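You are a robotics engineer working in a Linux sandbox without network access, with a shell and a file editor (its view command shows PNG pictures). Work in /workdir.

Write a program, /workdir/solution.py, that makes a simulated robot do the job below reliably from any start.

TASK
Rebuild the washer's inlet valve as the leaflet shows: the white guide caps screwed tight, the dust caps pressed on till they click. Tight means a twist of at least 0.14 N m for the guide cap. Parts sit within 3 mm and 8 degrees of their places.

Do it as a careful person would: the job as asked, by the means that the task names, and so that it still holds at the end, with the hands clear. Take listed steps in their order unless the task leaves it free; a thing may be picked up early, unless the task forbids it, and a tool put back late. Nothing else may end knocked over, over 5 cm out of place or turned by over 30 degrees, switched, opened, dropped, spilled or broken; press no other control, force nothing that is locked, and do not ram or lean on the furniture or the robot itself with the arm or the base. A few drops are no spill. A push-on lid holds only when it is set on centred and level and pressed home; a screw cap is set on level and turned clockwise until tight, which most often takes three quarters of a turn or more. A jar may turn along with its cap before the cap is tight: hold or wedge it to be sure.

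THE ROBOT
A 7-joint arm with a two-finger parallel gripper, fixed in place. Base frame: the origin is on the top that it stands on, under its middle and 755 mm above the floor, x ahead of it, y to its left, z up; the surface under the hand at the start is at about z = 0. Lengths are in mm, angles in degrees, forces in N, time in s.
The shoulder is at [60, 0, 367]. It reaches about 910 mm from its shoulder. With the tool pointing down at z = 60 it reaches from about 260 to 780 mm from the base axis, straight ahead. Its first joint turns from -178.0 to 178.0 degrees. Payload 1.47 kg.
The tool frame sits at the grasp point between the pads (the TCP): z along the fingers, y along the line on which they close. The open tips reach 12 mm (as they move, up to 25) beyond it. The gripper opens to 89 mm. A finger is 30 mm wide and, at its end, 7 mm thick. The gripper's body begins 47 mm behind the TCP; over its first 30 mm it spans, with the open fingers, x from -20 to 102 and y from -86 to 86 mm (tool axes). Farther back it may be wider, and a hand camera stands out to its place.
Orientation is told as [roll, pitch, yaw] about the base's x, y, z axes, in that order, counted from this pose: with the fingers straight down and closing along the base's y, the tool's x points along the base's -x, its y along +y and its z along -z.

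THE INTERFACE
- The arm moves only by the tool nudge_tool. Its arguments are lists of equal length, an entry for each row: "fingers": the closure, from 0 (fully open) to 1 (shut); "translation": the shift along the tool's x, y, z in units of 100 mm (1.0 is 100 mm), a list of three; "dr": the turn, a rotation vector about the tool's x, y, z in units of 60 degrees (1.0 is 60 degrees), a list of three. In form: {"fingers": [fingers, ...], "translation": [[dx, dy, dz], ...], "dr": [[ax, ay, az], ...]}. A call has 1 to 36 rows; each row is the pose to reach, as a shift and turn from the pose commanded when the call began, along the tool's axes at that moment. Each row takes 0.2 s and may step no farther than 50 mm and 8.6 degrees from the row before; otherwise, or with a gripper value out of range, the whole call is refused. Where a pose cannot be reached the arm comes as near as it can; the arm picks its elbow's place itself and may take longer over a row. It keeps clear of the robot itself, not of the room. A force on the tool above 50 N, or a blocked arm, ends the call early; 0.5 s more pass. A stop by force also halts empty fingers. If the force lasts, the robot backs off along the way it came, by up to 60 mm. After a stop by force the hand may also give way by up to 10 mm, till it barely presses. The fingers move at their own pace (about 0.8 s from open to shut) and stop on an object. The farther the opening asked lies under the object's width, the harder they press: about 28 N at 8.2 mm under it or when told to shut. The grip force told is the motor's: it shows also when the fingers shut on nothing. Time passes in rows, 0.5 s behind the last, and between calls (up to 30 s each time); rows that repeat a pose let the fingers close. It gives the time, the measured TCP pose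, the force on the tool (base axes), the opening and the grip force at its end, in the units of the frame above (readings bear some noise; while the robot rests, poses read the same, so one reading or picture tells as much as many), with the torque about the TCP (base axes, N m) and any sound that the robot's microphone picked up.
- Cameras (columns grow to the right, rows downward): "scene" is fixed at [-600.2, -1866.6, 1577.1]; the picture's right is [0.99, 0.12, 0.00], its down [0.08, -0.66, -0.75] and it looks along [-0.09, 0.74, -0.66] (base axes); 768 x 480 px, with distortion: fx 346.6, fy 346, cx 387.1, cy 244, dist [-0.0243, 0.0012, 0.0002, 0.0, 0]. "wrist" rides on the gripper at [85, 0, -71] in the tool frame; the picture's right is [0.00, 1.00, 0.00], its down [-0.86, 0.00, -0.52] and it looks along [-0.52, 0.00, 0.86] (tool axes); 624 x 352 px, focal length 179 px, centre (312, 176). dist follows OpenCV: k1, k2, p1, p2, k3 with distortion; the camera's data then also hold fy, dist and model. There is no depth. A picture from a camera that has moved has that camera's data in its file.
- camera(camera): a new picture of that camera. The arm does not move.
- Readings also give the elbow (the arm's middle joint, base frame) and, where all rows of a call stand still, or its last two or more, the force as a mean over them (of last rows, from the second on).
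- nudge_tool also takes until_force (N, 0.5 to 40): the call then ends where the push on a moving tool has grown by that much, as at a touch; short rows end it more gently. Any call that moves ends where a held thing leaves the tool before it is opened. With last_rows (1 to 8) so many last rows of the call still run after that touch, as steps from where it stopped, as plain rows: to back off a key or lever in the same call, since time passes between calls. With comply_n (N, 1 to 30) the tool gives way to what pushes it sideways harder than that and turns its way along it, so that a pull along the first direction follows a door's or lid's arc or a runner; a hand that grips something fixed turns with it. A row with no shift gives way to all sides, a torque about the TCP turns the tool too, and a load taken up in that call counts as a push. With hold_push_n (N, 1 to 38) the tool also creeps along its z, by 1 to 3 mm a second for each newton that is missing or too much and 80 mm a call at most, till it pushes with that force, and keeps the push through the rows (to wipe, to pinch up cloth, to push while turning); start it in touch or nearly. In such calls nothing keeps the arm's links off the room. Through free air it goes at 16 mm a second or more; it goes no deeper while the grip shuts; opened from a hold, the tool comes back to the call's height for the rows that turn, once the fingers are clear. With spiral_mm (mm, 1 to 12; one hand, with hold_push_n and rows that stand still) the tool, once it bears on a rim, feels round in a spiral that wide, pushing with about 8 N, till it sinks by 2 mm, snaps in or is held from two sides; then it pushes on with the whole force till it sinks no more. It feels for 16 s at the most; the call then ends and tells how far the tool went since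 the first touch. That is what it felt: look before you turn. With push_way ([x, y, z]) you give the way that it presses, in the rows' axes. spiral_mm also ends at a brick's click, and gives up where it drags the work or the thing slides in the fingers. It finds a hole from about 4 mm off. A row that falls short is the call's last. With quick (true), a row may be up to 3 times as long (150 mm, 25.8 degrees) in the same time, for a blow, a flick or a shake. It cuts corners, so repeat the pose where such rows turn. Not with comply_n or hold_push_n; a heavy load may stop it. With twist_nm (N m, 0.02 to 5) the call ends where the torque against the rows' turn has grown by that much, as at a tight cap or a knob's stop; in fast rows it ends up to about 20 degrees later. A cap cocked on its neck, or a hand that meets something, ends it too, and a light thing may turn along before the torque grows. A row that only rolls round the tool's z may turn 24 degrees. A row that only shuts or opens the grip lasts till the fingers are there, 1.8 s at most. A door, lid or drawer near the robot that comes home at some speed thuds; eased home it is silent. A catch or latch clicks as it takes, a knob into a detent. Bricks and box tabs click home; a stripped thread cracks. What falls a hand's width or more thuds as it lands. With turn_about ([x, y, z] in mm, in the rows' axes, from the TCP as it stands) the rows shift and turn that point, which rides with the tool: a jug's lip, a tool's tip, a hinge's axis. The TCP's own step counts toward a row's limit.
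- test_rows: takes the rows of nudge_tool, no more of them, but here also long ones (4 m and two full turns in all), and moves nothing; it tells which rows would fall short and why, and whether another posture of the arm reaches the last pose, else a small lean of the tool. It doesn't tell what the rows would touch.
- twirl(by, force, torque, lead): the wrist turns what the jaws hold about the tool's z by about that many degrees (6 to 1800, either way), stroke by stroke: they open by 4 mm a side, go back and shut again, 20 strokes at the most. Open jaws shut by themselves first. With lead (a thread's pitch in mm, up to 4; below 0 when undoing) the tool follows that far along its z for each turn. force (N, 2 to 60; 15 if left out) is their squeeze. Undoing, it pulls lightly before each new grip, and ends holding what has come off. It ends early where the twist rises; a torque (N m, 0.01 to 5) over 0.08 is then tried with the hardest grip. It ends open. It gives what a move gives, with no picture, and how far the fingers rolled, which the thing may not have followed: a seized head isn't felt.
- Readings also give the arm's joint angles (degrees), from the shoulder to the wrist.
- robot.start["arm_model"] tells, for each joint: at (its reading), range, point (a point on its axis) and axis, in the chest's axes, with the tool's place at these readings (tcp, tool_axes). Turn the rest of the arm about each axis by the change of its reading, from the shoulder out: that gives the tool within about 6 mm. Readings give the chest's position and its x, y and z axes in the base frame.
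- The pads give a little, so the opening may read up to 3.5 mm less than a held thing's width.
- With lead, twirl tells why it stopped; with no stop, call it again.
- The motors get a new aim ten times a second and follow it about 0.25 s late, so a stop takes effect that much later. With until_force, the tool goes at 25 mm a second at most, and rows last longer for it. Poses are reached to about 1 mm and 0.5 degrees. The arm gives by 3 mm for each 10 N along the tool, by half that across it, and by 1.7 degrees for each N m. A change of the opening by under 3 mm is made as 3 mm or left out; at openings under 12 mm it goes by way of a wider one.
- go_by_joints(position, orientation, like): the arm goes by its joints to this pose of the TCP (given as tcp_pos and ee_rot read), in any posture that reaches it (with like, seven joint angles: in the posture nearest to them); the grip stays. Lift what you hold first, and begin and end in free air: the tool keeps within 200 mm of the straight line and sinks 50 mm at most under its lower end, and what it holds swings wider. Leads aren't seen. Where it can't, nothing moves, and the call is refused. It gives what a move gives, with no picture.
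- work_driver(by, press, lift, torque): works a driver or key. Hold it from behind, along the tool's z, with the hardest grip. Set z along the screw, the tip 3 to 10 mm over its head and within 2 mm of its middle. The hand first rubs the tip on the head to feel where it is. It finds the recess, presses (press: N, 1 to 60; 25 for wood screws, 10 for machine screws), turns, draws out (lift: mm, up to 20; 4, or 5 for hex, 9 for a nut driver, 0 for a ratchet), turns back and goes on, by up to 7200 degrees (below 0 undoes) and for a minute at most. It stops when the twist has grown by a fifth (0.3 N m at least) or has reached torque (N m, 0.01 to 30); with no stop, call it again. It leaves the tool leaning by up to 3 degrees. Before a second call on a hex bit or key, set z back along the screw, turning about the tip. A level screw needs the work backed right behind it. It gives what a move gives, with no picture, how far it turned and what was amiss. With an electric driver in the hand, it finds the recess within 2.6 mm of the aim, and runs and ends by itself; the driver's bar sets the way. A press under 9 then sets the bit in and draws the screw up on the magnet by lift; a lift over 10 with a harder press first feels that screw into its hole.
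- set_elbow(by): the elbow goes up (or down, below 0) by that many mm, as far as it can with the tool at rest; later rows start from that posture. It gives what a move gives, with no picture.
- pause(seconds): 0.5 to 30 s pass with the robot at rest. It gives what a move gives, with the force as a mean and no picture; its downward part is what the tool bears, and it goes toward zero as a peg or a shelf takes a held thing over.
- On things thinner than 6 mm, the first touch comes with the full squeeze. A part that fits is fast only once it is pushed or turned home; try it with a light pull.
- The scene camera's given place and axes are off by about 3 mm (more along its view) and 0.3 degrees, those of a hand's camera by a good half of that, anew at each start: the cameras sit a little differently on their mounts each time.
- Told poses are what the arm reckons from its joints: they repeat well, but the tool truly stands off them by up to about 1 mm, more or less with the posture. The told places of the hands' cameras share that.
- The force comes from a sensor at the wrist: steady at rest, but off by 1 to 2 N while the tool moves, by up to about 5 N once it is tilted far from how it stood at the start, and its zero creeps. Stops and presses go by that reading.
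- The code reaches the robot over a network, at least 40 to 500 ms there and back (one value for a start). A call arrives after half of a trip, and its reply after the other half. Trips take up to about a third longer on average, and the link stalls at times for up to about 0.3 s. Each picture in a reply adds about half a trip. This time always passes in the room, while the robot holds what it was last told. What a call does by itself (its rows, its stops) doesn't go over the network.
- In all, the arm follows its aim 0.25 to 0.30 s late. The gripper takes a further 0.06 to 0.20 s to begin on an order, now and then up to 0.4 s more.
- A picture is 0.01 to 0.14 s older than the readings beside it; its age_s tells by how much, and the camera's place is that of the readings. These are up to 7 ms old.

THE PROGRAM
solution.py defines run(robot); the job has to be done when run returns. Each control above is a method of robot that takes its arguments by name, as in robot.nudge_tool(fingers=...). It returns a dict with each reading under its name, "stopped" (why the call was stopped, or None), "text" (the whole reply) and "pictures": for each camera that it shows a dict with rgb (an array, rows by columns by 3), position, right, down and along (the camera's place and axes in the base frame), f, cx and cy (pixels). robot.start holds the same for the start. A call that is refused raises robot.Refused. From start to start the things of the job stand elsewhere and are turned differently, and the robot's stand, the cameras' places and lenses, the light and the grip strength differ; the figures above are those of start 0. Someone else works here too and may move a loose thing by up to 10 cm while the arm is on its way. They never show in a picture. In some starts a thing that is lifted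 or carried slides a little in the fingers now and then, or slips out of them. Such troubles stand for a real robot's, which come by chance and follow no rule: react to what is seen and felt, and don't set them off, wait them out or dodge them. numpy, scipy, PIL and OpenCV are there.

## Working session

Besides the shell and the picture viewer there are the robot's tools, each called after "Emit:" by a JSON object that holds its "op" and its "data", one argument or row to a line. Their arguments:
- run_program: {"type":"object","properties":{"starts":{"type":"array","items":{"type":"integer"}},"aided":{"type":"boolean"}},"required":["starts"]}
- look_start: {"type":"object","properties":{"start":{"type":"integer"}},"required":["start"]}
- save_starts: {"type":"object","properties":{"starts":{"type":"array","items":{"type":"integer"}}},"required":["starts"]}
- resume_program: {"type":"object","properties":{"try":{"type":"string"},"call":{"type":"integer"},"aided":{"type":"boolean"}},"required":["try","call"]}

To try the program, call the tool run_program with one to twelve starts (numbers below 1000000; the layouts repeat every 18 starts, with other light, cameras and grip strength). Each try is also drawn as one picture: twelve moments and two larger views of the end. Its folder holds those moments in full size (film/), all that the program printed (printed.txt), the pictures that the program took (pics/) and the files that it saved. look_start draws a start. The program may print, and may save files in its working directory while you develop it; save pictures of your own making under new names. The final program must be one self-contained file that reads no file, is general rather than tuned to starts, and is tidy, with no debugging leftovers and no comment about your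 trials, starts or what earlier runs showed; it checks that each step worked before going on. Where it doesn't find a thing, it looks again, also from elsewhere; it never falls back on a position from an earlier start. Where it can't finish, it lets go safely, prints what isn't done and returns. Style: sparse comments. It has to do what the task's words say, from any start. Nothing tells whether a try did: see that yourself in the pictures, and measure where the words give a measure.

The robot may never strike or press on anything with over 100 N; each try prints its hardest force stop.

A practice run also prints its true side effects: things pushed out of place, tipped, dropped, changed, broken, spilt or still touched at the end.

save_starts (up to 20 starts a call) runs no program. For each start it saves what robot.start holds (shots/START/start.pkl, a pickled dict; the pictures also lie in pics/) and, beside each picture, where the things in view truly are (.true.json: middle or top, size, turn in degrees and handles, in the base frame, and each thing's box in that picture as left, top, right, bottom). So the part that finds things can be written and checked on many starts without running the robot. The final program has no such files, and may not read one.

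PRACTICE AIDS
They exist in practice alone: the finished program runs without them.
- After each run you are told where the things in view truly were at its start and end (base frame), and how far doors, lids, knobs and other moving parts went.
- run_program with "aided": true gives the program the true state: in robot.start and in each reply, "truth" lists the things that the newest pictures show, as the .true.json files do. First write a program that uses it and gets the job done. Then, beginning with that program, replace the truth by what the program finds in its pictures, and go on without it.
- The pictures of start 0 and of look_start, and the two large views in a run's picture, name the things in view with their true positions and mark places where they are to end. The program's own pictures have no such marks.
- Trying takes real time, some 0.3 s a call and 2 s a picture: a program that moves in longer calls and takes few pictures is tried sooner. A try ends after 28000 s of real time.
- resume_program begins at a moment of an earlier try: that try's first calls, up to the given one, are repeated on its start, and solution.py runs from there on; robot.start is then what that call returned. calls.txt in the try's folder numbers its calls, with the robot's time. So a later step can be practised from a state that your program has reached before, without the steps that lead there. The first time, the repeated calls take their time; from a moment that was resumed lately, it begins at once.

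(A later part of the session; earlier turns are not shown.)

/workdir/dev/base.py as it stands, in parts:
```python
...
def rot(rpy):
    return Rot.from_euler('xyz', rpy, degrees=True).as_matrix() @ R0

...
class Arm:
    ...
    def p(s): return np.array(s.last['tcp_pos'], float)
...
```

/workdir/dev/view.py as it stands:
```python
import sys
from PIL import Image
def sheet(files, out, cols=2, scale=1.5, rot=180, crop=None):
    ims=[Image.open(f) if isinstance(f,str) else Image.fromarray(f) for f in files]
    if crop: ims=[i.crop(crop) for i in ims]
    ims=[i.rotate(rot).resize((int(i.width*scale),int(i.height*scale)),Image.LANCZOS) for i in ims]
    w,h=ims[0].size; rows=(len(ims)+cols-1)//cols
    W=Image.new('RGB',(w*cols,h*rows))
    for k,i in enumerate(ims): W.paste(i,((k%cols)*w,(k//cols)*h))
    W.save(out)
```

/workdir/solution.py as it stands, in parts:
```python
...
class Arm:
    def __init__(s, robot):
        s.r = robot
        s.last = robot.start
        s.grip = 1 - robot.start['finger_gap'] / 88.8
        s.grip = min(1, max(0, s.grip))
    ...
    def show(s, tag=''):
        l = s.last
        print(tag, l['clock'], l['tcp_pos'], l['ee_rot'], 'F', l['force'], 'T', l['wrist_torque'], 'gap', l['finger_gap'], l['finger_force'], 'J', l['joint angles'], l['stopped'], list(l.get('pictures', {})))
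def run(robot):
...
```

View /workdir/v/a.png

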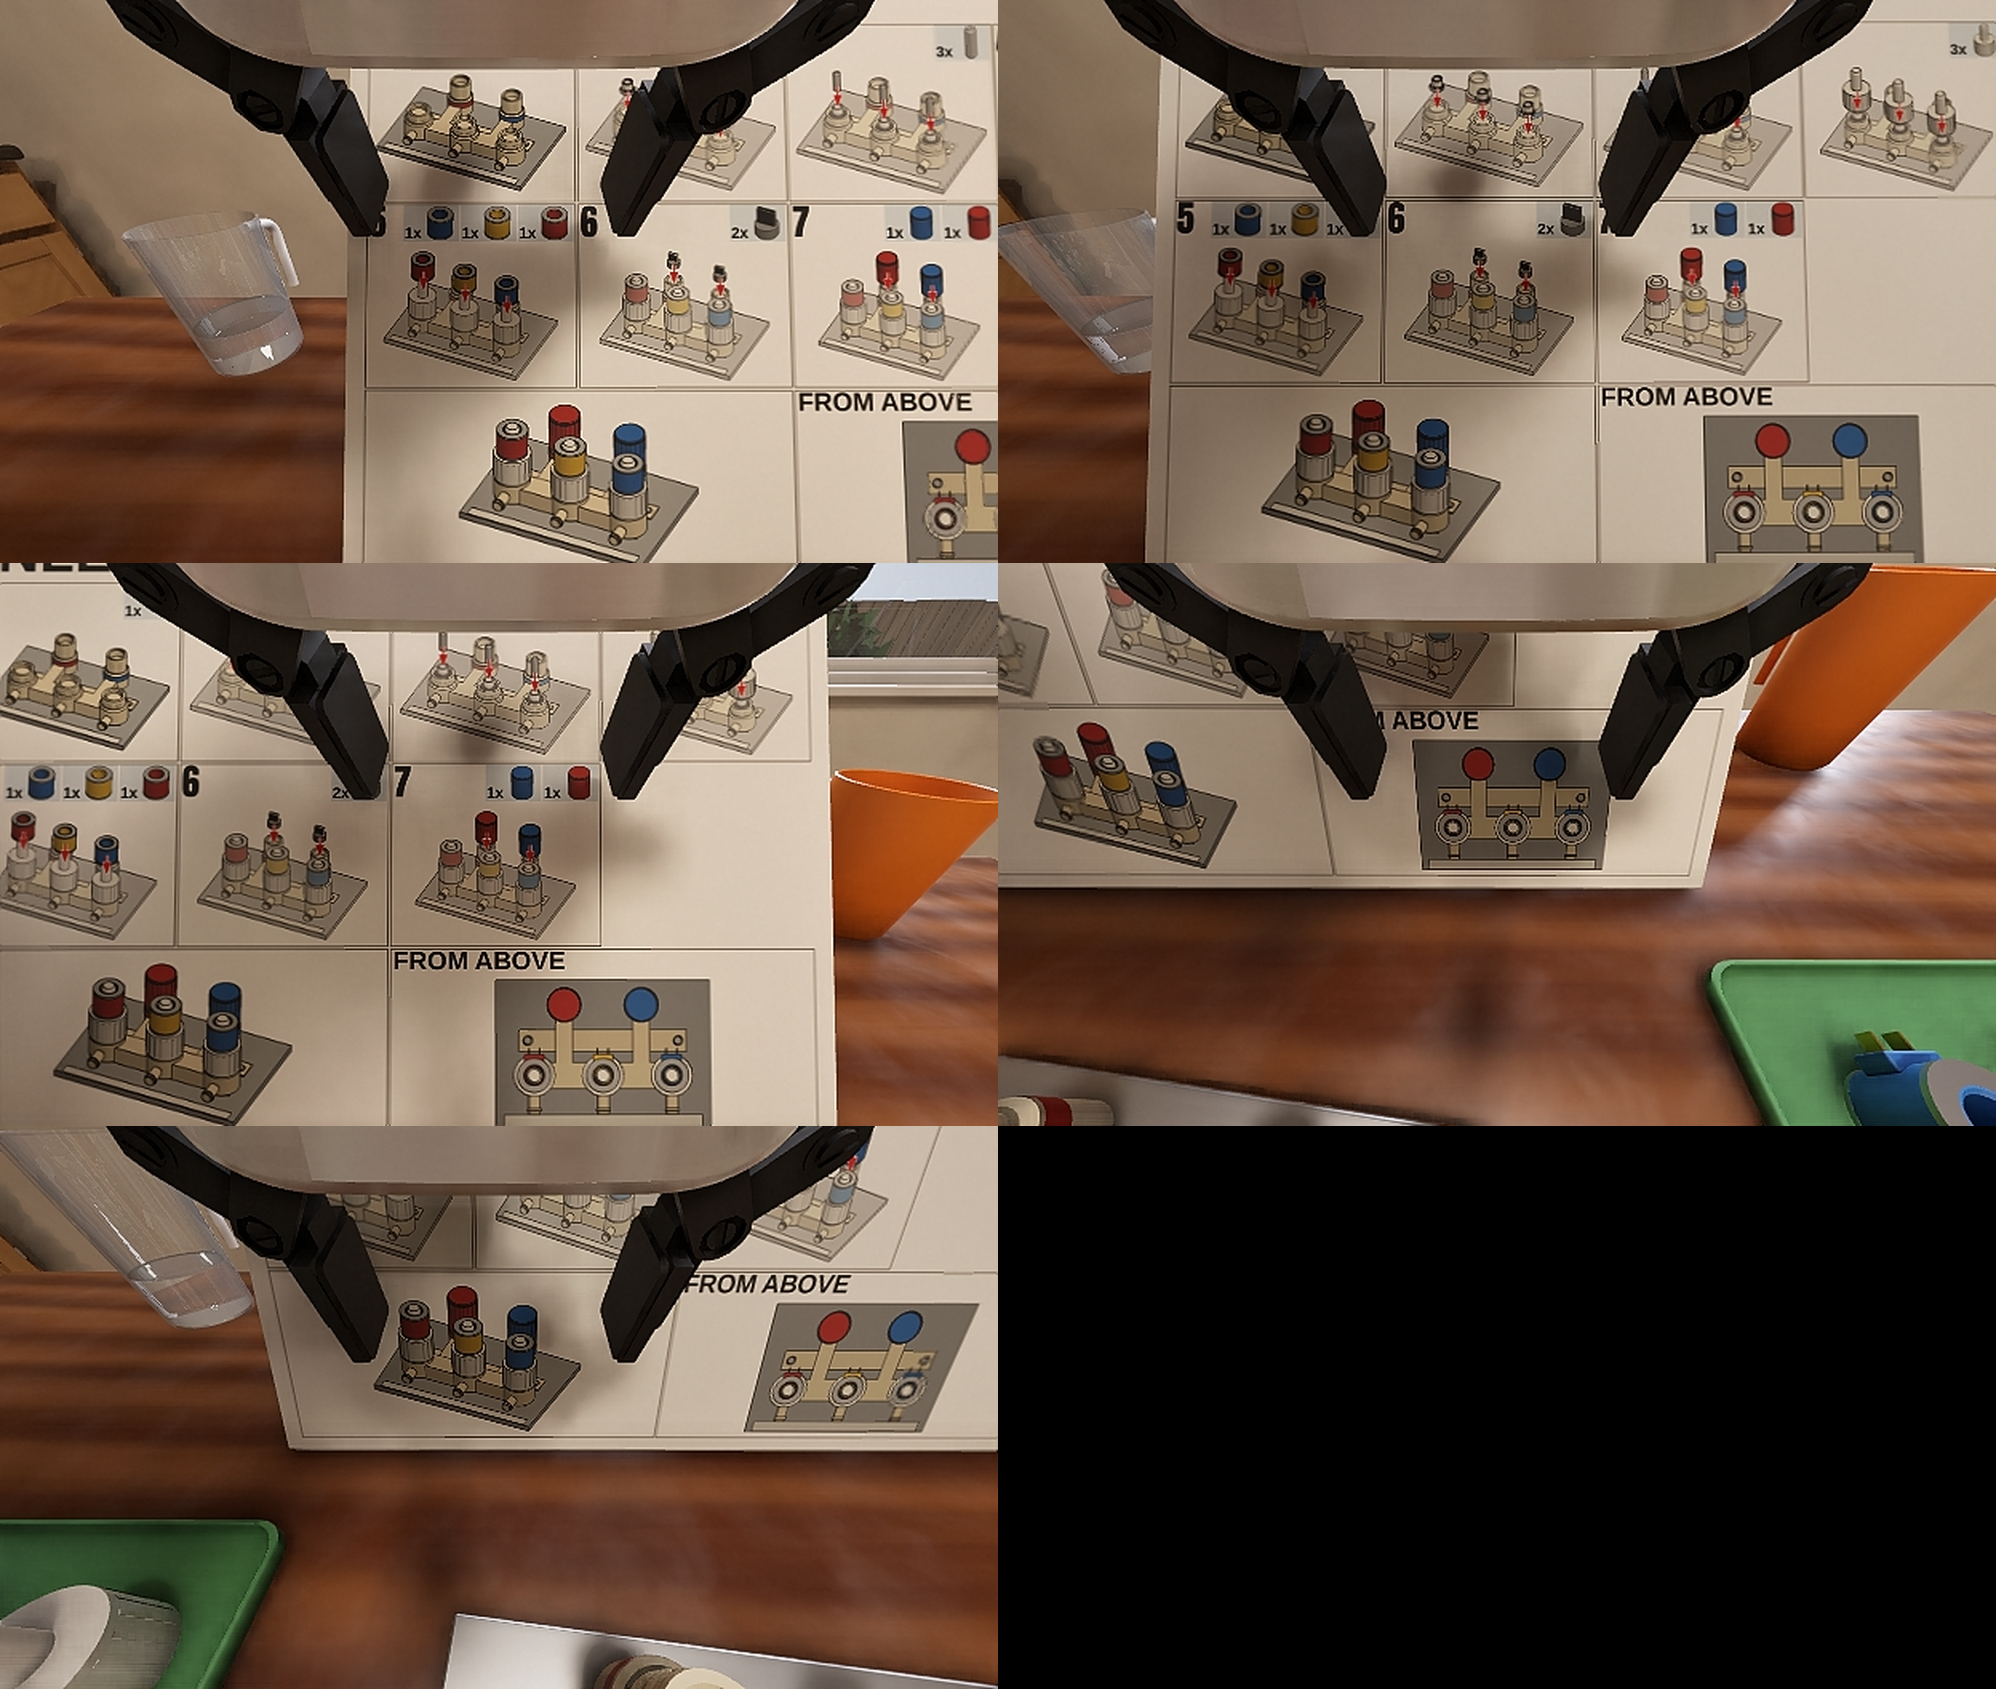

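```bash
cd /workdir; cat > dev/t1.py <<'EOF'
import sys,re; sys.path.insert(0,'dev')
from base import *
np.set_printoptions(precision=2,suppress=True,linewidth=200)
def rel(p,pos,rpy):
    R=rot(rpy)
    C=np.array([p['right'],p['down'],p['along']]).T
    N=np.array([[0,1,0],[-.857,0,-.515],[-.515,0,.857]]).T
    return R.T@(np.array(p['position'])-pos), Rot.from_matrix(N.T@R.T@C).as_rotvec(degrees=True), p['age_s']
L=[l for l in open('runs/004_start0/printed.txt') if re.match('(leaf|body|tray.) ',l)]
for (t,d),l in zip(pickle.load(open('runs/004_start0/shots.pkl','rb')),L):
    m=re.findall(r'\[[^]]*\]',l)
    print(t,*rel(d['pictures']['wrist'],eval(m[0]),eval(m[1])))
print(d.keys(),d['text'],d['pictures']['wrist'].keys(), d['pictures']['wrist']['position'], d['pictures']['wrist']['right'])
from view import sheet
sheet([f'shots/{s}/pics/000_wrist.png' for s in range(12)],'v/a.png',4,1.2,0,(160,180,470,330))
EOF
python3 dev/t1.py
```

```text
leaf [ 85.34  -0.09 -70.26] [-0.11 -0.02  0.1 ] 0.019
leaf [ 85.12   0.64 -70.25] [-0.07  0.05 -0.01] 0.026
leaf [ 85.37   0.51 -70.34] [-0.04  0.06  0.06] 0.036
leaf [ 85.05   0.48 -70.36] [-0.12  0.09  0.01] 0.016
leaf [ 85.01   0.38 -70.12] [-0.04  0.1  -0.01] 0.039
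body [ 85.12   0.37 -70.16] [-0.03  0.09  0.05] 0.041
body [ 85.56   0.55 -70.1 ] [-0.02  0.02  0.  ] 0.045
body [ 85.35   0.21 -70.3 ] [ 0.02  0.01 -0.07] 0.029
body [ 85.49   0.27 -70.15] [-0.05 -0.   -0.02] 0.021
body [ 85.4    0.24 -70.15] [-0.06 -0.01 -0.02] 0.036
body [ 84.85   0.11 -70.  ] [-0.14  0.07  0.02] 0.038
body [ 84.6    0.08 -70.5 ] [-0.24  0.06  0.09] 0.027
body [ 84.58   0.47 -70.05] [-0.06  0.16 -0.  ] 0.031
body [ 84.98   0.48 -70.25] [-0.03  0.1   0.1 ] 0.045
tray2 [ 84.74   0.49 -70.2 ] [-0.1   0.09  0.08] 0.036
tray2 [ 84.92   0.44 -70.55] [-0.08  0.09  0.01] 0.041
tray2 [ 85.12   0.44 -70.45] [-0.09  0.09  0.02] 0.042
tray2 [ 85.02   0.54 -70.45] [-0.08  0.1   0.02] 0.023
tray2 [ 85.03   0.36 -70.15] [-0.1   0.1   0.01] 0.038
tray2 [ 85.05   0.52 -70.25] [-0.1   0.07  0.04] 0.04
tray2 [ 85.04   0.23 -70.2 ] [-0.06  0.08  0.01] 0.041
tray1 [ 84.85   0.54 -70.32] [-0.06  0.08  0.02] 0.036
tray1 [ 84.57   0.4  -70.33] [-0.06  0.09 -0.05] 0.033
tray1 [ 84.97   0.57 -70.61] [-0.09  0.09 -0.01] 0.047
dict_keys(['stopped', 'text', 'taken', 'pictures']) taken dict_keys(['position', 'right', 'down', 'along', 'f', 'cx', 'cy', 'age_s', 'rgb']) [161.7  44.9 172.9] [-0.  1.  0.]
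```

View /workdir/v/a.png

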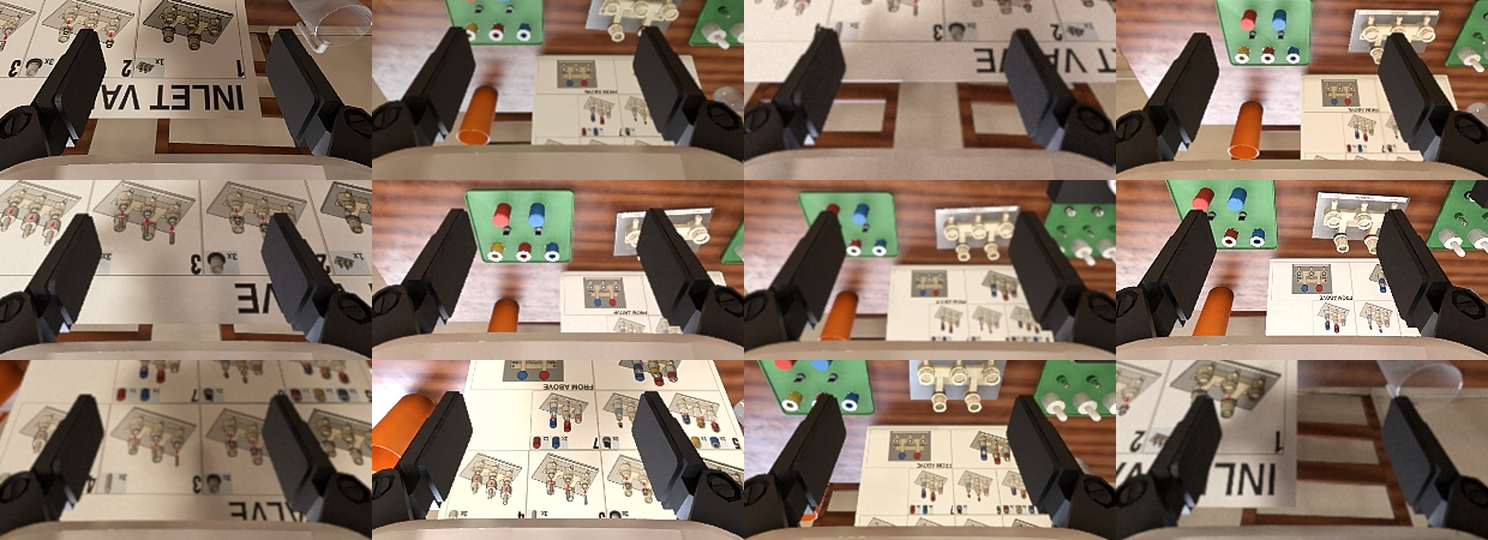

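```bash
cd /workdir; cat > dev/geo.py <<'EOF'
import sys,re; sys.path.insert(0,'/workdir/dev')
from base import *
from scipy.optimize import least_squares
from scipy.ndimage import map_coordinates
np.set_printoptions(precision=2,suppress=True,linewidth=200)
class V:
    def __init__(s,pic):
        s.rgb=pic['rgb']; s.c0=np.array(pic['position'],float)
        C=np.array([pic['right'],pic['down'],pic['along']],float).T
        u,_,vt=np.linalg.svd(C); s.C0=u@vt
        s.f=pic['f']; s.cx=pic['cx']; s.cy=pic['cy']; s.set(np.zeros(6))
        s.img=cv2.GaussianBlur(s.rgb.astype(np.float32),(0,0),0.6)
    def set(s,x):
        s.c=s.c0+s.C0@x[:3]; s.C=s.C0@Rot.from_rotvec(x[3:6],degrees=True).as_matrix()
    def proj(s,P):
        q=(np.asarray(P,float)-s.c)@s.C
        return np.stack([s.cx-.5+s.f*q[...,0]/q[...,2], s.cy-.5+s.f*q[...,1]/q[...,2]],-1)
    def back(s,uv,z):
        uv=np.asarray(uv,float)
        d=np.stack([(uv[...,0]-s.cx+.5)/s.f,(uv[...,1]-s.cy+.5)/s.f,np.ones(uv.shape[:-1])],-1)@s.C.T
        return s.c+d*((z-s.c[2])/d[...,2])[...,None]
    def ortho(s,ctr,z,half,res=4,yaw=0):
        n=int(2*half[0]*res); m=int(2*half[1]*res)
        a,b=np.meshgrid((np.arange(n)+.5)/res-half[0],half[1]-(np.arange(m)+.5)/res)
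        c,sn=np.cos(np.radians(yaw)),np.sin(np.radians(yaw))
        P=np.stack([ctr[0]+c*a-sn*b,ctr[1]+sn*a+c*b,np.full(a.shape,z)],-1)
        uv=s.proj(P).astype(np.float32)
        return cv2.remap(s.rgb,uv[...,0],uv[...,1],cv2.INTER_CUBIC)
def circ(c,r,n=48):
    t=np.arange(n)*2*np.pi/n
    return np.stack([c[0]+r*np.cos(t),c[1]+r*np.sin(t),np.full(n,c[2])],-1)
def edge(v,uv,nrm,R=2.5,sign=0):
    t=np.arange(-R-.5,R+.51,.25)
    p=uv[:,None,:]+nrm[:,None,:]*t[None,:,None]
    S=np.stack([map_coordinates(v.img[...,k],[p[...,1],p[...,0]],order=1,mode='nearest') for k in range(3)],-1)
    D=S[:,4:]-S[:,:-4]; t=t[2:-2]
    G=np.linalg.norm(D,axis=-1) if sign==0 else np.maximum(0,sign*D.sum(-1)/1.73)
    k=np.clip(G.argmax(1),1,len(t)-2); i=np.arange(len(k))
    a,b,c=G[i,k-1],G[i,k],G[i,k+1]
    d=np.clip(.5*(a-c)/np.minimum(a-2*b+c,-1e-6),-1,1)
    ok=(b>=a)&(b>=c)&(uv[:,0]>3)&(uv[:,0]<620)&(uv[:,1]>3)&(uv[:,1]<348)
    return uv+nrm*(t[k]+.25*d)[:,None], b*ok
def draw(v,curves,box=None,s=6):
    allp=np.concatenate([v.proj(c) for c in curves])
    if box is None:
        lo=np.maximum(allp.min(0)-6,0).astype(int); hi=np.minimum(allp.max(0)+7,[624,352]).astype(int)
    else: lo,hi=np.array(box[:2]),np.array(box[2:])
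    im=cv2.resize(v.rgb[lo[1]:hi[1],lo[0]:hi[0]],None,fx=s,fy=s,interpolation=cv2.INTER_CUBIC)
    for p in allp:
        q=(p-lo+.5)*s-.5; cv2.circle(im,(int(round(q[0])),int(round(q[1]))),1,(255,0,255),-1)
    return im[::-1,::-1]
def tile(ims,out,W=1600):
    rows=[];cur=[];w=0
    for i in ims:
        if cur and w+i.shape[1]>W: rows.append(cur);cur=[];w=0
        cur.append(i);w+=i.shape[1]+3
    rows.append(cur)
    H=sum(max(i.shape[0] for i in r)+3 for r in rows); W=max(sum(i.shape[1]+3 for i in r) for r in rows)
    O=np.zeros((H,W,3),np.uint8);y=0
    for r in rows:
        x=0
        for i in r: O[y:y+i.shape[0],x:x+i.shape[1]]=i; x+=i.shape[1]+3
        y+=max(i.shape[0] for i in r)+3
    cv2.imwrite(out,O[...,::-1])
EOF
cat > dev/t2.py <<'EOF'
from geo import *
S=pickle.load(open('runs/004_start0/shots.pkl','rb'))
vs=[V(r['pictures']['wrist']) for t,r in S]
ims=[]
for z in (4,40,56):
    for k in (13,11):
        o=vs[k].ortho((237,-236),z,(110,78),3,-96)
        for x in range(-100,101,20): cv2.line(o,(int((x+110)*3),0),(int((x+110)*3),o.shape[0]),(0,255,255),1)
        for y in range(-60,61,20): cv2.line(o,(0,int((78-y)*3)),(o.shape[1],int((78-y)*3)),(0,255,255),1)
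        ims.append(o)
tile(ims,'v/a.png',1400)
EOF
python3 dev/t2.py
```

```text
(no output)
```

View /workdir/v/a.png

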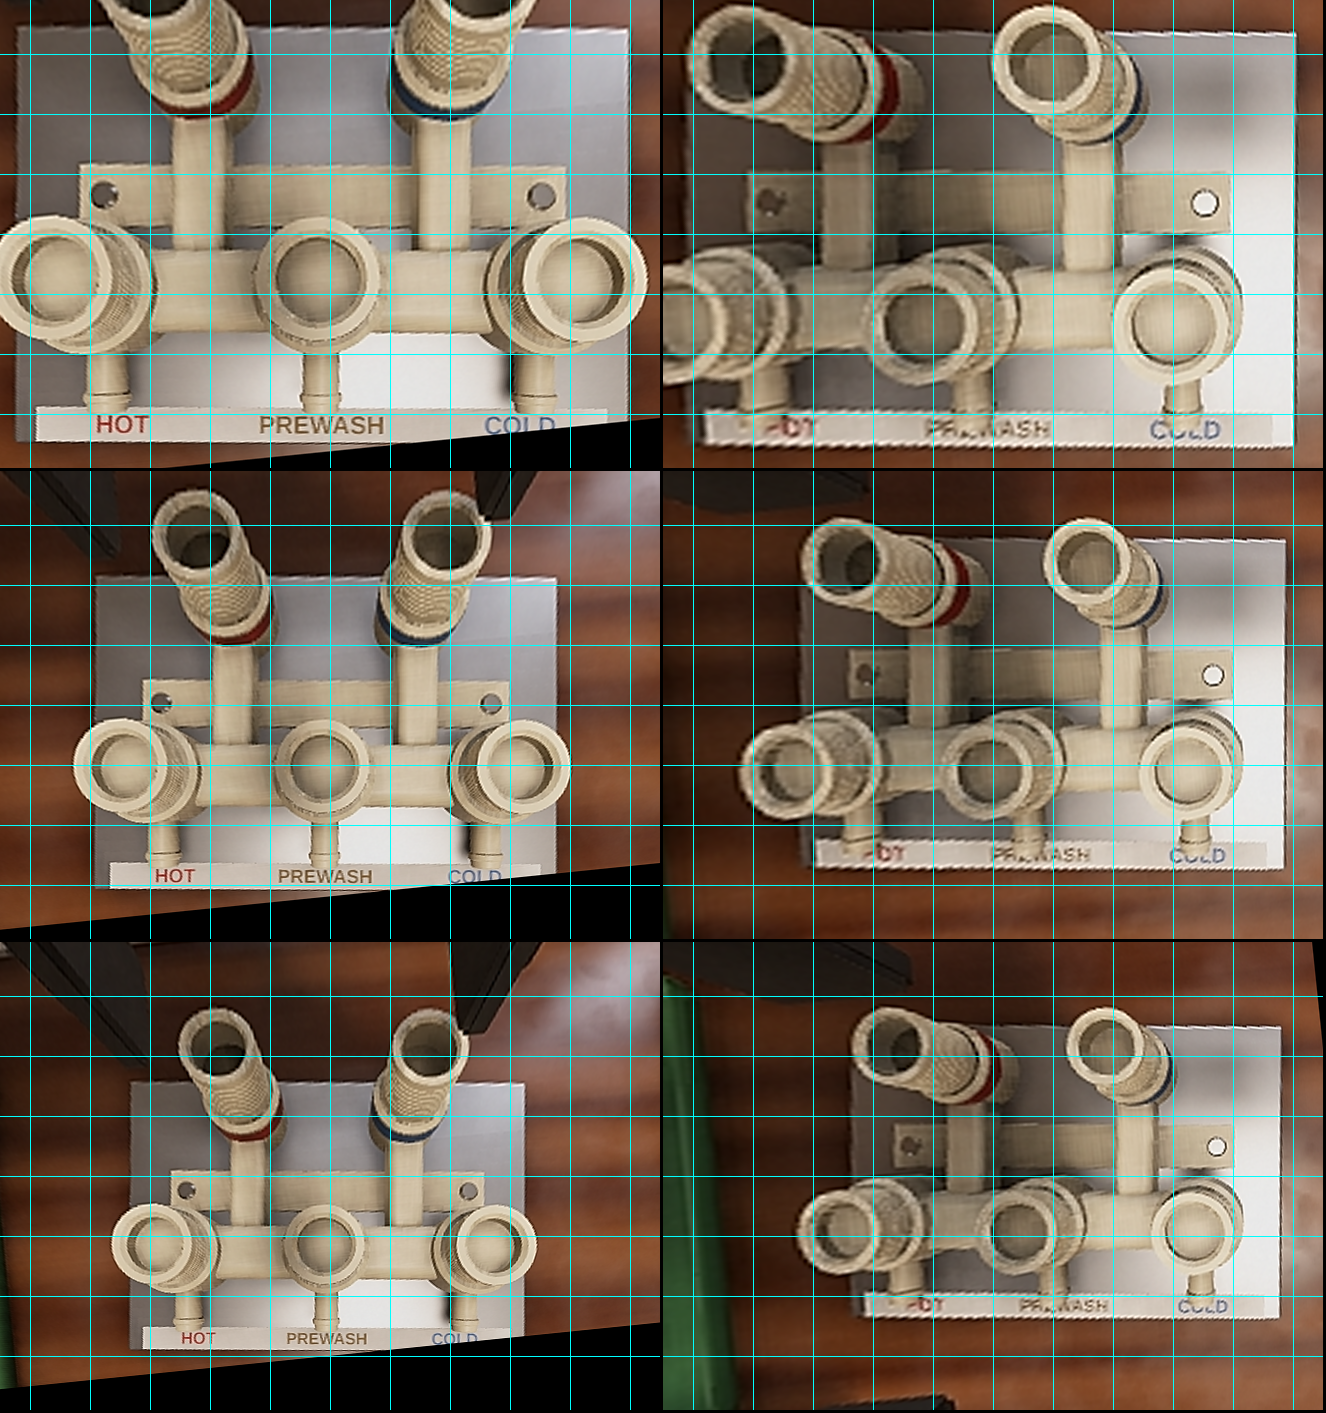

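```bash
cd /workdir; cat > dev/t3.py <<'EOF'
from geo import *
S=pickle.load(open('runs/004_start0/shots.pkl','rb'))
L=[l for l in open('runs/004_start0/printed.txt') if re.match('(leaf|body|tray.) ',l)]
vs=[V(r['pictures']['wrist']) for t,r in S]
if len(sys.argv)>1:
    N=np.array([[0,1,0],[-.857,0,-.515],[-.515,0,.857]]).T; u,_,vt=np.linalg.svd(N);N=u@vt
    for v,l in zip(vs,L):
        m=re.findall(r'\[[^]]*\]',l); R=rot(eval(m[1])); v.c0=np.array(eval(m[0]))+R@[85,0,-70.3]
        if sys.argv[1]=='2': v.C0=R@N
use=[vs[k] for k in (5,6,7,10,11,12,13,14,21,22)]
names='bx by yaw sx sy sz sri sro ix iy iz iri iro px py pz bz'.split()
x0=np.array([237,-236,-96,62,-22,44,11.,15,35,42,56,10,13,100,68,4,0]+[0]*6,float)
def model(x):
    bx,by,yaw,sx,sy,sz,sri,sro,ix,iy,iz,iri,iro,px,py,pz,bz=x[:17]
    cur=[]
    for a in (-sx,0,sx): cur+= [(circ((a,sy,sz),sri),1),(circ((a,sy,sz),sro),-1)]
    for a in (-ix,ix): cur+= [(circ((a,iy,iz),iri),1),(circ((a,iy,iz),iro),-1)]
    t=np.linspace(-.95,.95,40)
    for a,b in (((0,-py),(px,0)),((px,0),(0,py)),((0,py),(-px,0)),((-px,0),(0,-py))):
        cur.append((np.c_[np.array(a)+t[:,None]*np.array(b),np.full(40,pz)],-1))
    R=Rot.from_euler('z',yaw,degrees=True).as_matrix()
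    return [(c@R.T+[bx,by,bz],s) for c,s in cur]
x=x0.copy()
for it,Rr in enumerate([4,3,2.5,2,1.5,1.5,1.5]):
    obs=[]
    for v in use:
        v.set(x[17:]); U=[];Nn=[];W=[]
        for c,s in model(x):
            uv=v.proj(c); tg=np.gradient(uv,axis=0); tg/=np.linalg.norm(tg,axis=1)[:,None]
            n=np.c_[-tg[:,1],tg[:,0]]
            e,g=edge(v,uv,n,Rr,s); U.append(e);Nn.append(n);W.append(np.clip((g-6)/15,0,1))
        obs.append((np.concatenate(U),np.concatenate(Nn),np.concatenate(W)))
    def res(x):
        P=np.concatenate([c for c,s in model(x)]); out=[]
        for v,(u,n,w) in zip(use,obs):
            v.set(x[17:]); out.append(((v.proj(P)-u)*n).sum(1)*w)
        return np.concatenate(out+[[x[16]*100]])
    r=least_squares(res,x,loss='cauchy',f_scale=.3); x=r.x
    f=r.fun; print(it,r.cost,np.median(abs(f[f!=0])))
print(dict(zip(names,x.round(2).tolist())),x[17:])
np.save('v/he0.npy',x[17:])
for v,(u,n,w) in zip(use,obs):
    def r1(y):
        xx=x.copy(); xx[:3]+=y; v.set(x[17:]); return ((v.proj(np.concatenate([c for c,s in model(xx)]))-u)*n).sum(1)*w
    print(least_squares(r1,np.zeros(3),loss='cauchy',f_scale=.3).x)
tile([draw(v,[c for c,s in model(x)][:10],s=4) for v in use[5:8]],'v/a.png')
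EOF
cd dev; ln -sfn ../runs runs; ln -sfn ../v v; ln -sfn ../shots shots; python3 t3.py 1 | tail -13; python3 t3.py 2 | tail -13;  python3 t3.py | tail -13
```

```text
5 211.19803367148512 0.3150339680199692
6 211.10707406779326 0.3144404166072179
{'bx': 237.32, 'by': -235.92, 'yaw': -96.24, 'sx': 64.02, 'sy': -20.03, 'sz': 46.05, 'sri': 10.3, 'sro': 14.98, 'ix': 36.0, 'iy': 44.96, 'iz': 56.81, 'iri': 9.42, 'iro': 12.95, 'px': 99.27, 'py': 67.54, 'pz': 9.8, 'bz': 0.0} [-1.61  2.01 -1.23 -0.08 -0.06 -0.01]
[0.04 0.04 0.02]
[ 0.09 -0.16 -0.06]
[0.03 0.03 0.06]
[ 0.07 -0.03 -0.02]
[ 0.04  0.02 -0.04]
[-0.26  0.04 -0.12]
[0.   0.05 0.02]
[-0.11 -0.07 -0.03]
[-0.09  0.15  0.12]
[ 0.17 -0.07  0.15]
5 207.80314722410264 0.30594653433083074
6 207.18376326610013 0.30485224650264114
{'bx': 237.52, 'by': -236.23, 'yaw': -96.29, 'sx': 64.02, 'sy': -20.08, 'sz': 47.34, 'sri': 10.31, 'sro': 14.98, 'ix': 35.98, 'iy': 44.83, 'iz': 58.35, 'iri': 9.53, 'iro': 12.95, 'px': 99.32, 'py': 67.59, 'pz': 11.11, 'bz': 0.0} [-1.78  2.74 -2.38 -0.17 -0.01  0.06]
[0.1  0.09 0.02]
[ 0.1  -0.08 -0.06]
[-0.04 -0.02  0.01]
[-0.01  0.04 -0.04]
[ 0.1  -0.04 -0.01]
[-0.26 -0.16 -0.16]
[0.01 0.06 0.07]
[-0.18 -0.06  0.03]
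[-0.13  0.16  0.03]
[ 0.11 -0.16  0.06]
5 208.99668660652654 0.31336603700984295
6 208.98148519997446 0.3132923290925326
{'bx': 237.4, 'by': -235.52, 'yaw': -96.19, 'sx': 64.11, 'sy': -20.09, 'sz': 44.48, 'sri': 10.28, 'sro': 14.97, 'ix': 36.01, 'iy': 44.95, 'iz': 55.15, 'iri': 9.37, 'iro': 12.95, 'px': 99.28, 'py': 67.54, 'pz': 8.25, 'bz': 0.0} [-1.76  1.04  0.03 -0.17 -0.02 -0.05]
[-0.04 -0.06  0.03]
[ 0.04  0.08 -0.03]
[ 0.1  -0.14  0.07]
[ 0.1  -0.2  -0.07]
[-0.02  0.17 -0.04]
[ 0.03  0.08 -0.13]
[0.   0.05 0.01]
[-0.08 -0.09  0.01]
[-0.1   0.2   0.07]
[ 0.14 -0.15  0.12]
```

View /workdir/v/a.png

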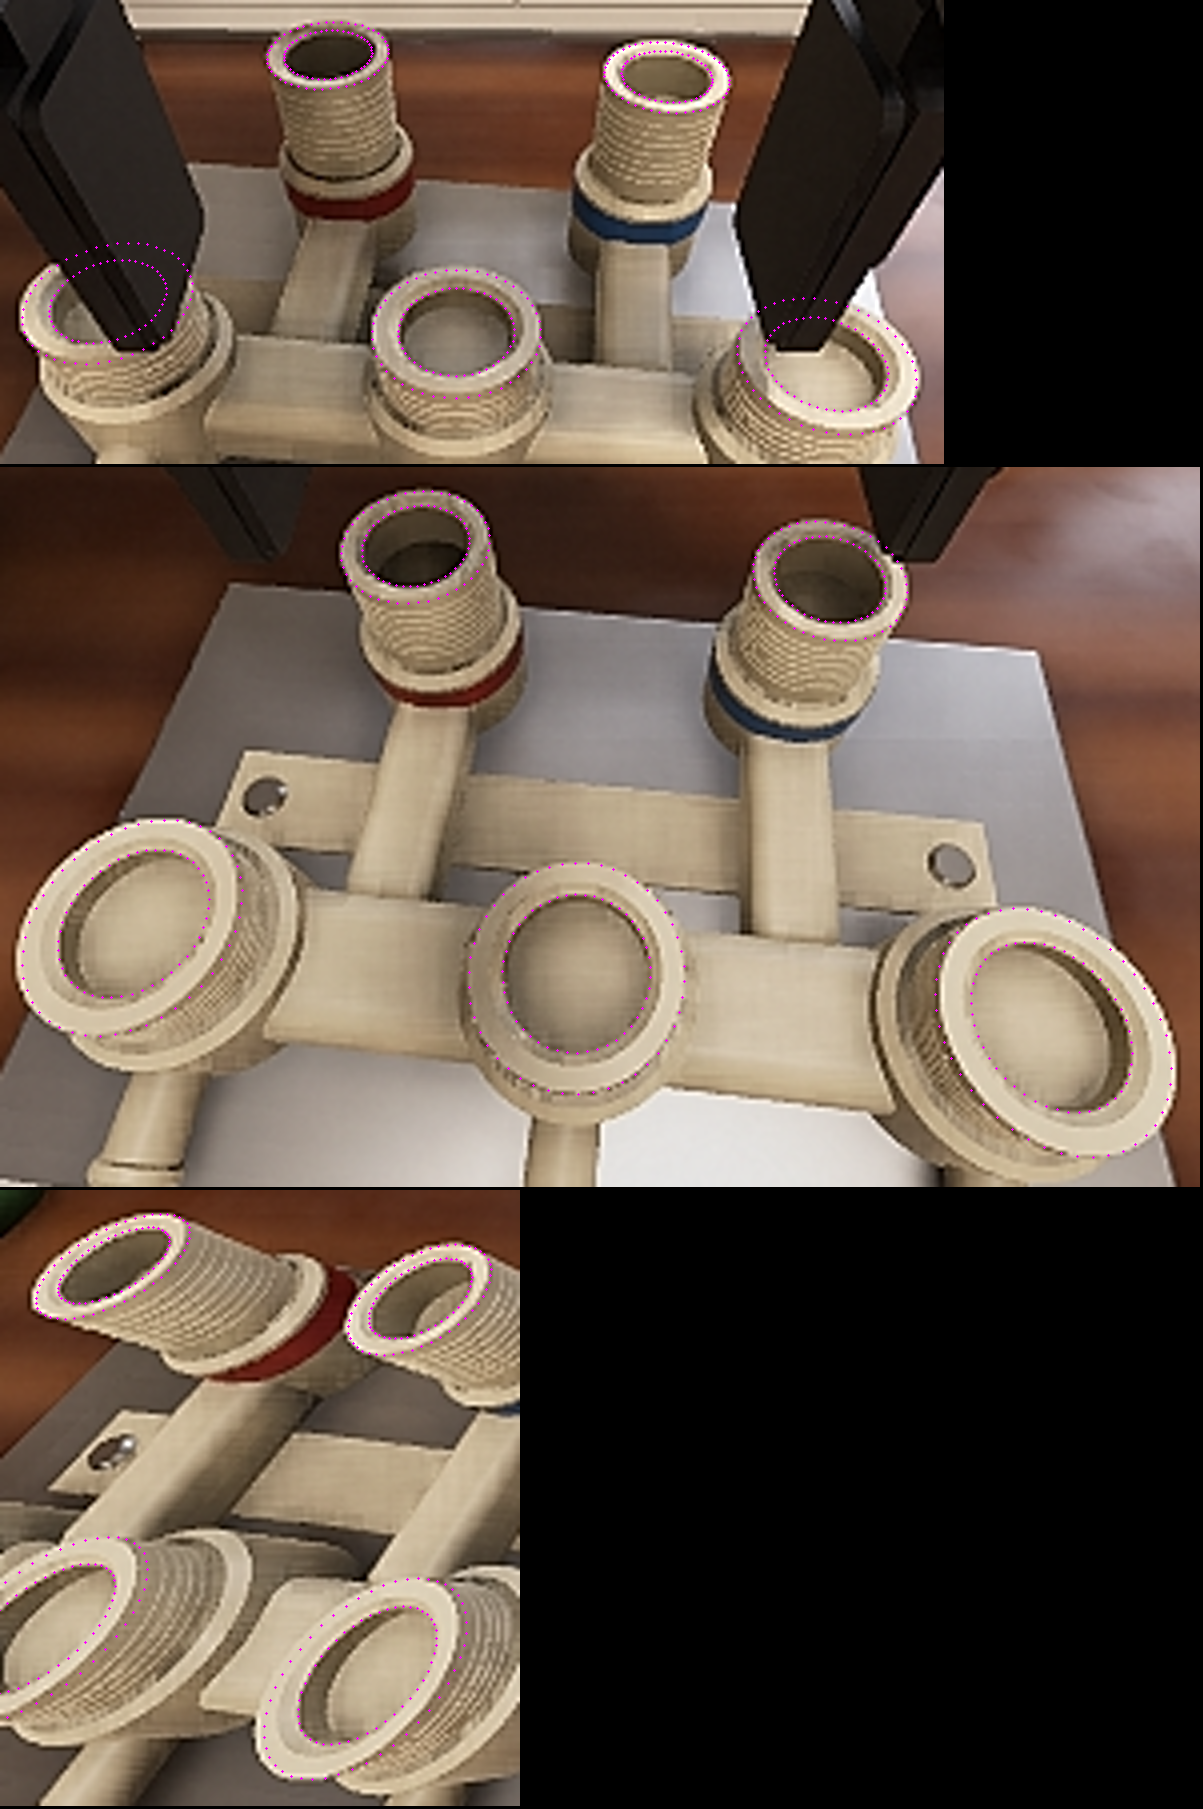

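```bash
cd /workdir; cat > dev/base.py <<'EOF'
import math, time, pickle
import numpy as np
import cv2
from scipy.spatial.transform import Rotation as Rot

R0 = np.diag([-1.0, 1.0, -1.0])

def rot(rpy):
    return Rot.from_euler('xyz', rpy, degrees=True).as_matrix() @ R0

def rpy_of(R):
    return Rot.from_matrix(R @ R0.T).as_euler('xyz', degrees=True)

class Arm:
    def __init__(s, robot):
        s.r = robot
        s.last = robot.start
        s.grip = min(1, max(0, 1 - robot.start['finger_gap'] / 88.8))
        s.cp, s.cR = s.p, s.R
        s.shots = []
    @property
    def p(s): return np.array(s.last['tcp_pos'], float)
    @property
    def R(s): return rot(s.last['ee_rot'])
    def rows(s, p, R, step=40, dstep=8):
        d = s.cR.T @ (np.array(p, float) - s.cp)
        w = Rot.from_matrix(s.cR.T @ R).as_rotvec(degrees=True)
        n = max(1, math.ceil(np.linalg.norm(d) / step), math.ceil(np.linalg.norm(w) / dstep))
        return [(d * k / n / 100).tolist() for k in range(1, n + 1)], [(w * k / n / 60).tolist() for k in range(1, n + 1)]
    def move(s, p, rpy=None, step=40, hold=1, grip=None, **kw):
        R = s.cR if rpy is None else rot(rpy)
        if grip is not None: s.grip = grip
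        t, w = s.rows(p, R, step)
        t += [t[-1]] * hold; w += [w[-1]] * hold
        s.last = s.r.nudge_tool(fingers=[s.grip] * len(t), translation=t, dr=w, **kw)
        s.cp, s.cR = np.array(p, float), R
        if s.last['stopped'] or np.linalg.norm(s.cp - s.p) > 3:
            print('   !!', s.last['text'].replace('\n', ' | '))
            s.cp, s.cR = s.p, s.R
        return s.last
    def joints(s, p, o, like=None):
        kw = {} if like is None else {'like': like}
        try:
            s.last = s.r.go_by_joints(position=list(p), orientation=list(o), **kw)
            s.cp, s.cR = np.array(p, float), rot(o)
            s.show('J')
            return True
        except s.r.Refused as e:
            print('refused', p, o, e)
    def test(s, p, rpy):
        t, w = s.rows(p, rot(rpy), 4000, 720)
        return s.r.test_rows(fingers=[s.grip] * len(t), translation=t, dr=w)
    def show(s, tag=''):
        l = s.last
        print(tag, l['tcp_pos'], l['ee_rot'], 'F', l['force'], 'gap', l['finger_gap'], l['finger_force'], 'J', l['joint angles'], l['stopped'] or '')
    def shot(s, tag):
        r = s.r.camera(camera='wrist')
        s.show(tag)
        s.shots.append((tag, dict(s.last, pictures=r['pictures'])))
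        pickle.dump(s.shots, open('shots.pkl', 'wb'))
EOF
cat > dev/e3.py <<'EOF'
def run(robot):
    a = Arm(robot)
    a.move([380, -150, 300], [0, 0, 0])
    a.joints([330, -230, 280], [0, 0, 90], [-40, -10, 0, 130, 0, 60, 50])
    a.move([220, -236, 130], [0, 0, 90]); a.show()
    def fine(p, **kw):
        a.move(p, [0, 0, 90], **kw); l = a.last
        print('  ', np.round(p, 1), (a.p - p).round(1), l['ee_rot'], l['joint angles'])
    c = np.array([220, -236, 130.])
    for k in range(3): fine(c)
    for ax in (0, 1):
        for d in [.3, .6, .9, 1.2, 1.5, 1.2, .9, .6, .3, 0]:
            fine(c + np.eye(3)[ax] * d, hold=0)
    for k in range(2):
        for d in [5, 10, 15, 20, 25, 30, 0]:
            fine(c - [0, 0, d], step=5)
    for g in (0.2, 0.4, 0.6, 0.7, 0.8, 0.9, 1.0):
        a.move(c, grip=g, hold=2); a.shot('grip %.1f' % g)
    a.move([300, -400, 130], [0, 0, 90], grip=0.5)
    a.move([297, -480, 70], [0, 0, 90]); a.shot('tray2')
    a.move([235, -510, 70], [0, 0, 90]); a.shot('tray2')
    a.move([235, -440, 50], [0, 0, 90]); a.shot('tray2')
    a.move([235, -440, 90], [0, 0, 90])
    a.move([260, -545, 70], [0, 0, 0]); a.shot('tray2')
    a.move([330, -545, 50], [0, 0, 0]); a.shot('tray2')
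    a.move([330, -545, 90], [0, 0, 0])
    a.move([250, -545, 80], [0, 0, 170]); a.shot('tray2')
    a.move([140, -545, 70], [0, 0, 170]); a.shot('tray2')
    a.move([300, -400, 130], [0, 0, 170])
    for g in (1.0, 0.8, 0.6, 0.4, 0.0):
        a.move([330, -400, 45], [0, 0, 180], grip=g, hold=3)
        a.move([330, -400, 0], step=2, until_force=2); a.show('touch')
        a.move([330, -400, 45], [0, 0, 180])
    a.move([330, -400, 130], [0, 0, 180], grip=0.7)
    a.move([340, -150, 130], [0, 0, 180]); a.show()
    a.move([330, 45, 130], [0, 0, 180]); a.show()
    a.move([270, 45, 100], [0, -10, 180]); a.shot('tray1')
    for p in [(180, -5), (180, 45), (180, 110), (180, -70), (240, -5), (240, 60), (300, -5)]:
        for yaw in (180, 150, 120, 90):
            o = []
            for z in (35, 60, 90):
                for pitch in [0, 5, 10, 15, 20, 25, 30]:
                    r = a.test([p[0], p[1], z], [0, -pitch, yaw])
                    if r['text'].startswith('every'): break
                else: pitch = None
                o.append(pitch)
            print(p, yaw, o)
EOF
cat dev/base.py dev/e3.py > solution.py
```

```text
(no output)
```

Emit:
{"op": "run_program", "data": {
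  "starts": [0]
}}

```text
start 0: the program ran to its end; ended at 154 s after 390 calls; force stops 0; side effects: none; picture: runs/005_start0/film.png
truly, at the start (base frame, mm): inlet valve body middle [237.0, -236.0, 28.0], turned -96.0 degrees; red solenoid coil middle [297.0, -545.0, 19.0], turned -90.0 degrees; yellow solenoid coil middle [297.0, -610.0, 19.0], turned -90.0 degrees; blue solenoid coil middle [297.0, -480.0, 19.0], turned -90.0 degrees; guide cap middle [300.0, 115.0, 35.0], turned -90.0 degrees; guide cap middle [300.0, 45.0, 35.0], turned -90.0 degrees; guide cap middle [300.0, -25.0, 35.0], turned -90.0 degrees; red dust cap middle [178.0, -580.0, 25.0], turned -90.0 degrees; blue dust cap middle [178.0, -510.0, 25.0], turned -90.0 degrees; inlet valve leaflet middle [490.0, -250.0, 133.0], turned -90.0 degrees; sparkling water jug middle [580.0, 120.0, 65.0], turned 0.0 degrees; green parts tray middle [240.0, 45.0, 8.0], turned -90.0 degrees
truly, at the end (base frame, mm): inlet valve body middle [237.0, -236.0, 28.0], turned -96.0 degrees; valve diaphragm middle [180.0, 110.0, 13.0], turned -90.0 degrees; steel plunger middle [240.0, 110.0, 20.0], turned -90.0 degrees; red solenoid coil middle [297.0, -545.0, 19.0], turned -90.0 degrees; valve diaphragm middle [180.0, 45.0, 13.0], turned -90.0 degrees; steel plunger middle [240.0, 45.0, 20.0], turned -90.0 degrees; yellow solenoid coil middle [297.0, -610.0, 19.0], turned -90.0 degrees; valve diaphragm middle [180.0, -20.0, 13.0], turned -90.0 degrees; steel plunger middle [240.0, -20.0, 20.0], turned -90.0 degrees; blue solenoid coil middle [297.0, -480.0, 19.0], turned -90.0 degrees; guide cap middle [300.0, 115.0, 35.0], turned -90.0 degrees; guide cap middle [300.0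, 45.0, 35.0], turned -90.0 degrees; guide cap middle [300.0, -25.0, 35.0], turned -90.0 degrees; red dust cap middle [178.0, -580.0, 25.0], turned -90.0 degrees; blue dust cap middle [178.0, -510.0, 25.0], turned -90.0 degrees; green parts tray middle [240.0, 45.0, 8.0], turned -90.0 degrees
t axes: [[1.0, 0.0, 0.0], [0.0, 1.0, 0.0], [0.0, 0.0, 1.0]] | stopped in row 12: the force on the tool changed by as much as was asked; the commanded pose now lies on the row's line, as far along as the tool got
touch [329.9, -399.5, 25.9] [-0.1, 0.0, 179.9] F [-0.1, 0.0, -0.1] gap 52.9 0.1 J [-68.6, 37.9, 10.9, 122.7, -18.8, 21.0, -42.4] stopped in row 12: the force on the tool changed by as much as was asked; the commanded pose now lies on the row's line, as far along as the tool got
   !! clock: 107.5 | tcp_pos: [329.7, -399.5, 17.5] | ee_rot: [-0.1, 0.0, 180.0] | force: [-0.3, 0.4, 0.6] | wrist_torque: [0.0, -0.03, -0.01] | finger_gap: 88.8 | finger_force: 0.0 | joint angles: [-68.1, 39.2, 10.2, 122.3, -18.9, 20.0, -42.3] | elbow: [153.0, -205.9, 561.1] | joints allow a turn about the tool's z of: [270.0, -160.0] | chest position: [0.0, -0.2, 366.9] | chest axes: [[1.0, 0.0, 0.0], [0.0, 1.0, 0.0], [0.0, 0.0, 1.0]] | stopped in row 16: the force on the tool changed by as much as was asked; the commanded pose now lies on the row's line, as far along as the tool got
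touch [329.7, -399.5, 17.5] [-0.1, 0.0, 180.0] F [-0.3, 0.4, 0.6] gap 88.8 0.0 J [-68.1, 39.2, 10.2, 122.3, -18.9, 20.0, -42.3] stopped in row 16: the force on the tool changed by as much as was asked; the commanded pose now lies on the row's line, as far along as the tool got
 [338.4, -150.0, 129.5] [0.2, 0.1, -179.9] F [-0.3, -0.2, -0.4] gap 26.0 0.1 J [-56.7, -3.6, 29.4, 160.5, 4.4, 22.6, -31.5] 
 [328.2, 44.1, 130.3] [0.2, 0.1, -179.9] F [-0.3, -0.1, -0.2] gap 26.0 0.1 J [-32.7, -15.5, 50.0, 167.9, 28.6, 24.9, -10.2] 
tray1 [268.2, 44.4, 100.0] [0.2, -9.8, -180.0] F [0.0, -0.2, -0.9] gap 26.0 0.1 J [-33.5, -11.3, 51.7, 171.2, 25.3, 27.8, -6.7] 
(180, -5) 180 [15, 15, 20]
(180, -5) 150 [20, 15, 20]
(180, -5) 120 [None, None, 25]
(180, -5) 90 [None, None, None]
(180, 45) 180 [15, 10, 20]
(180, 45) 150 [20, 5, 20]
(180, 45) 120 [None, None, None]
(180, 45) 90 [None, None, None]
(180, 110) 180 [10, 10, 10]
(180, 110) 150 [10, 10, 15]
(180, 110) 120 [None, None, 20]
(180, 110) 90 [None, None, None]
(180, -70) 180 [10, 5, 15]
(180, -70) 150 [15, 5, 15]
(180, -70) 120 [None, None, 15]
(180, -70) 90 [None, None, 20]
(240, -5) 180 [5, 0, 5]
(240, -5) 150 [5, 0, 5]
(240, -5) 120 [5, 5, 0]
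(240, -5) 90 [0, 10, 5]
(240, 60) 180 [0, 5, 0]
(240, 60) 150 [0, 5, 0]
(240, 60) 120 [0, 5, 0]
(240, 60) 90 [0, 5, 0]
(300, -5) 180 [0, 0, 0]
(300, -5) 150 [0, 0, 0]
(300, -5) 120 [0, 0, 0]
(300, -5) 90 [0, 0, 0]
```

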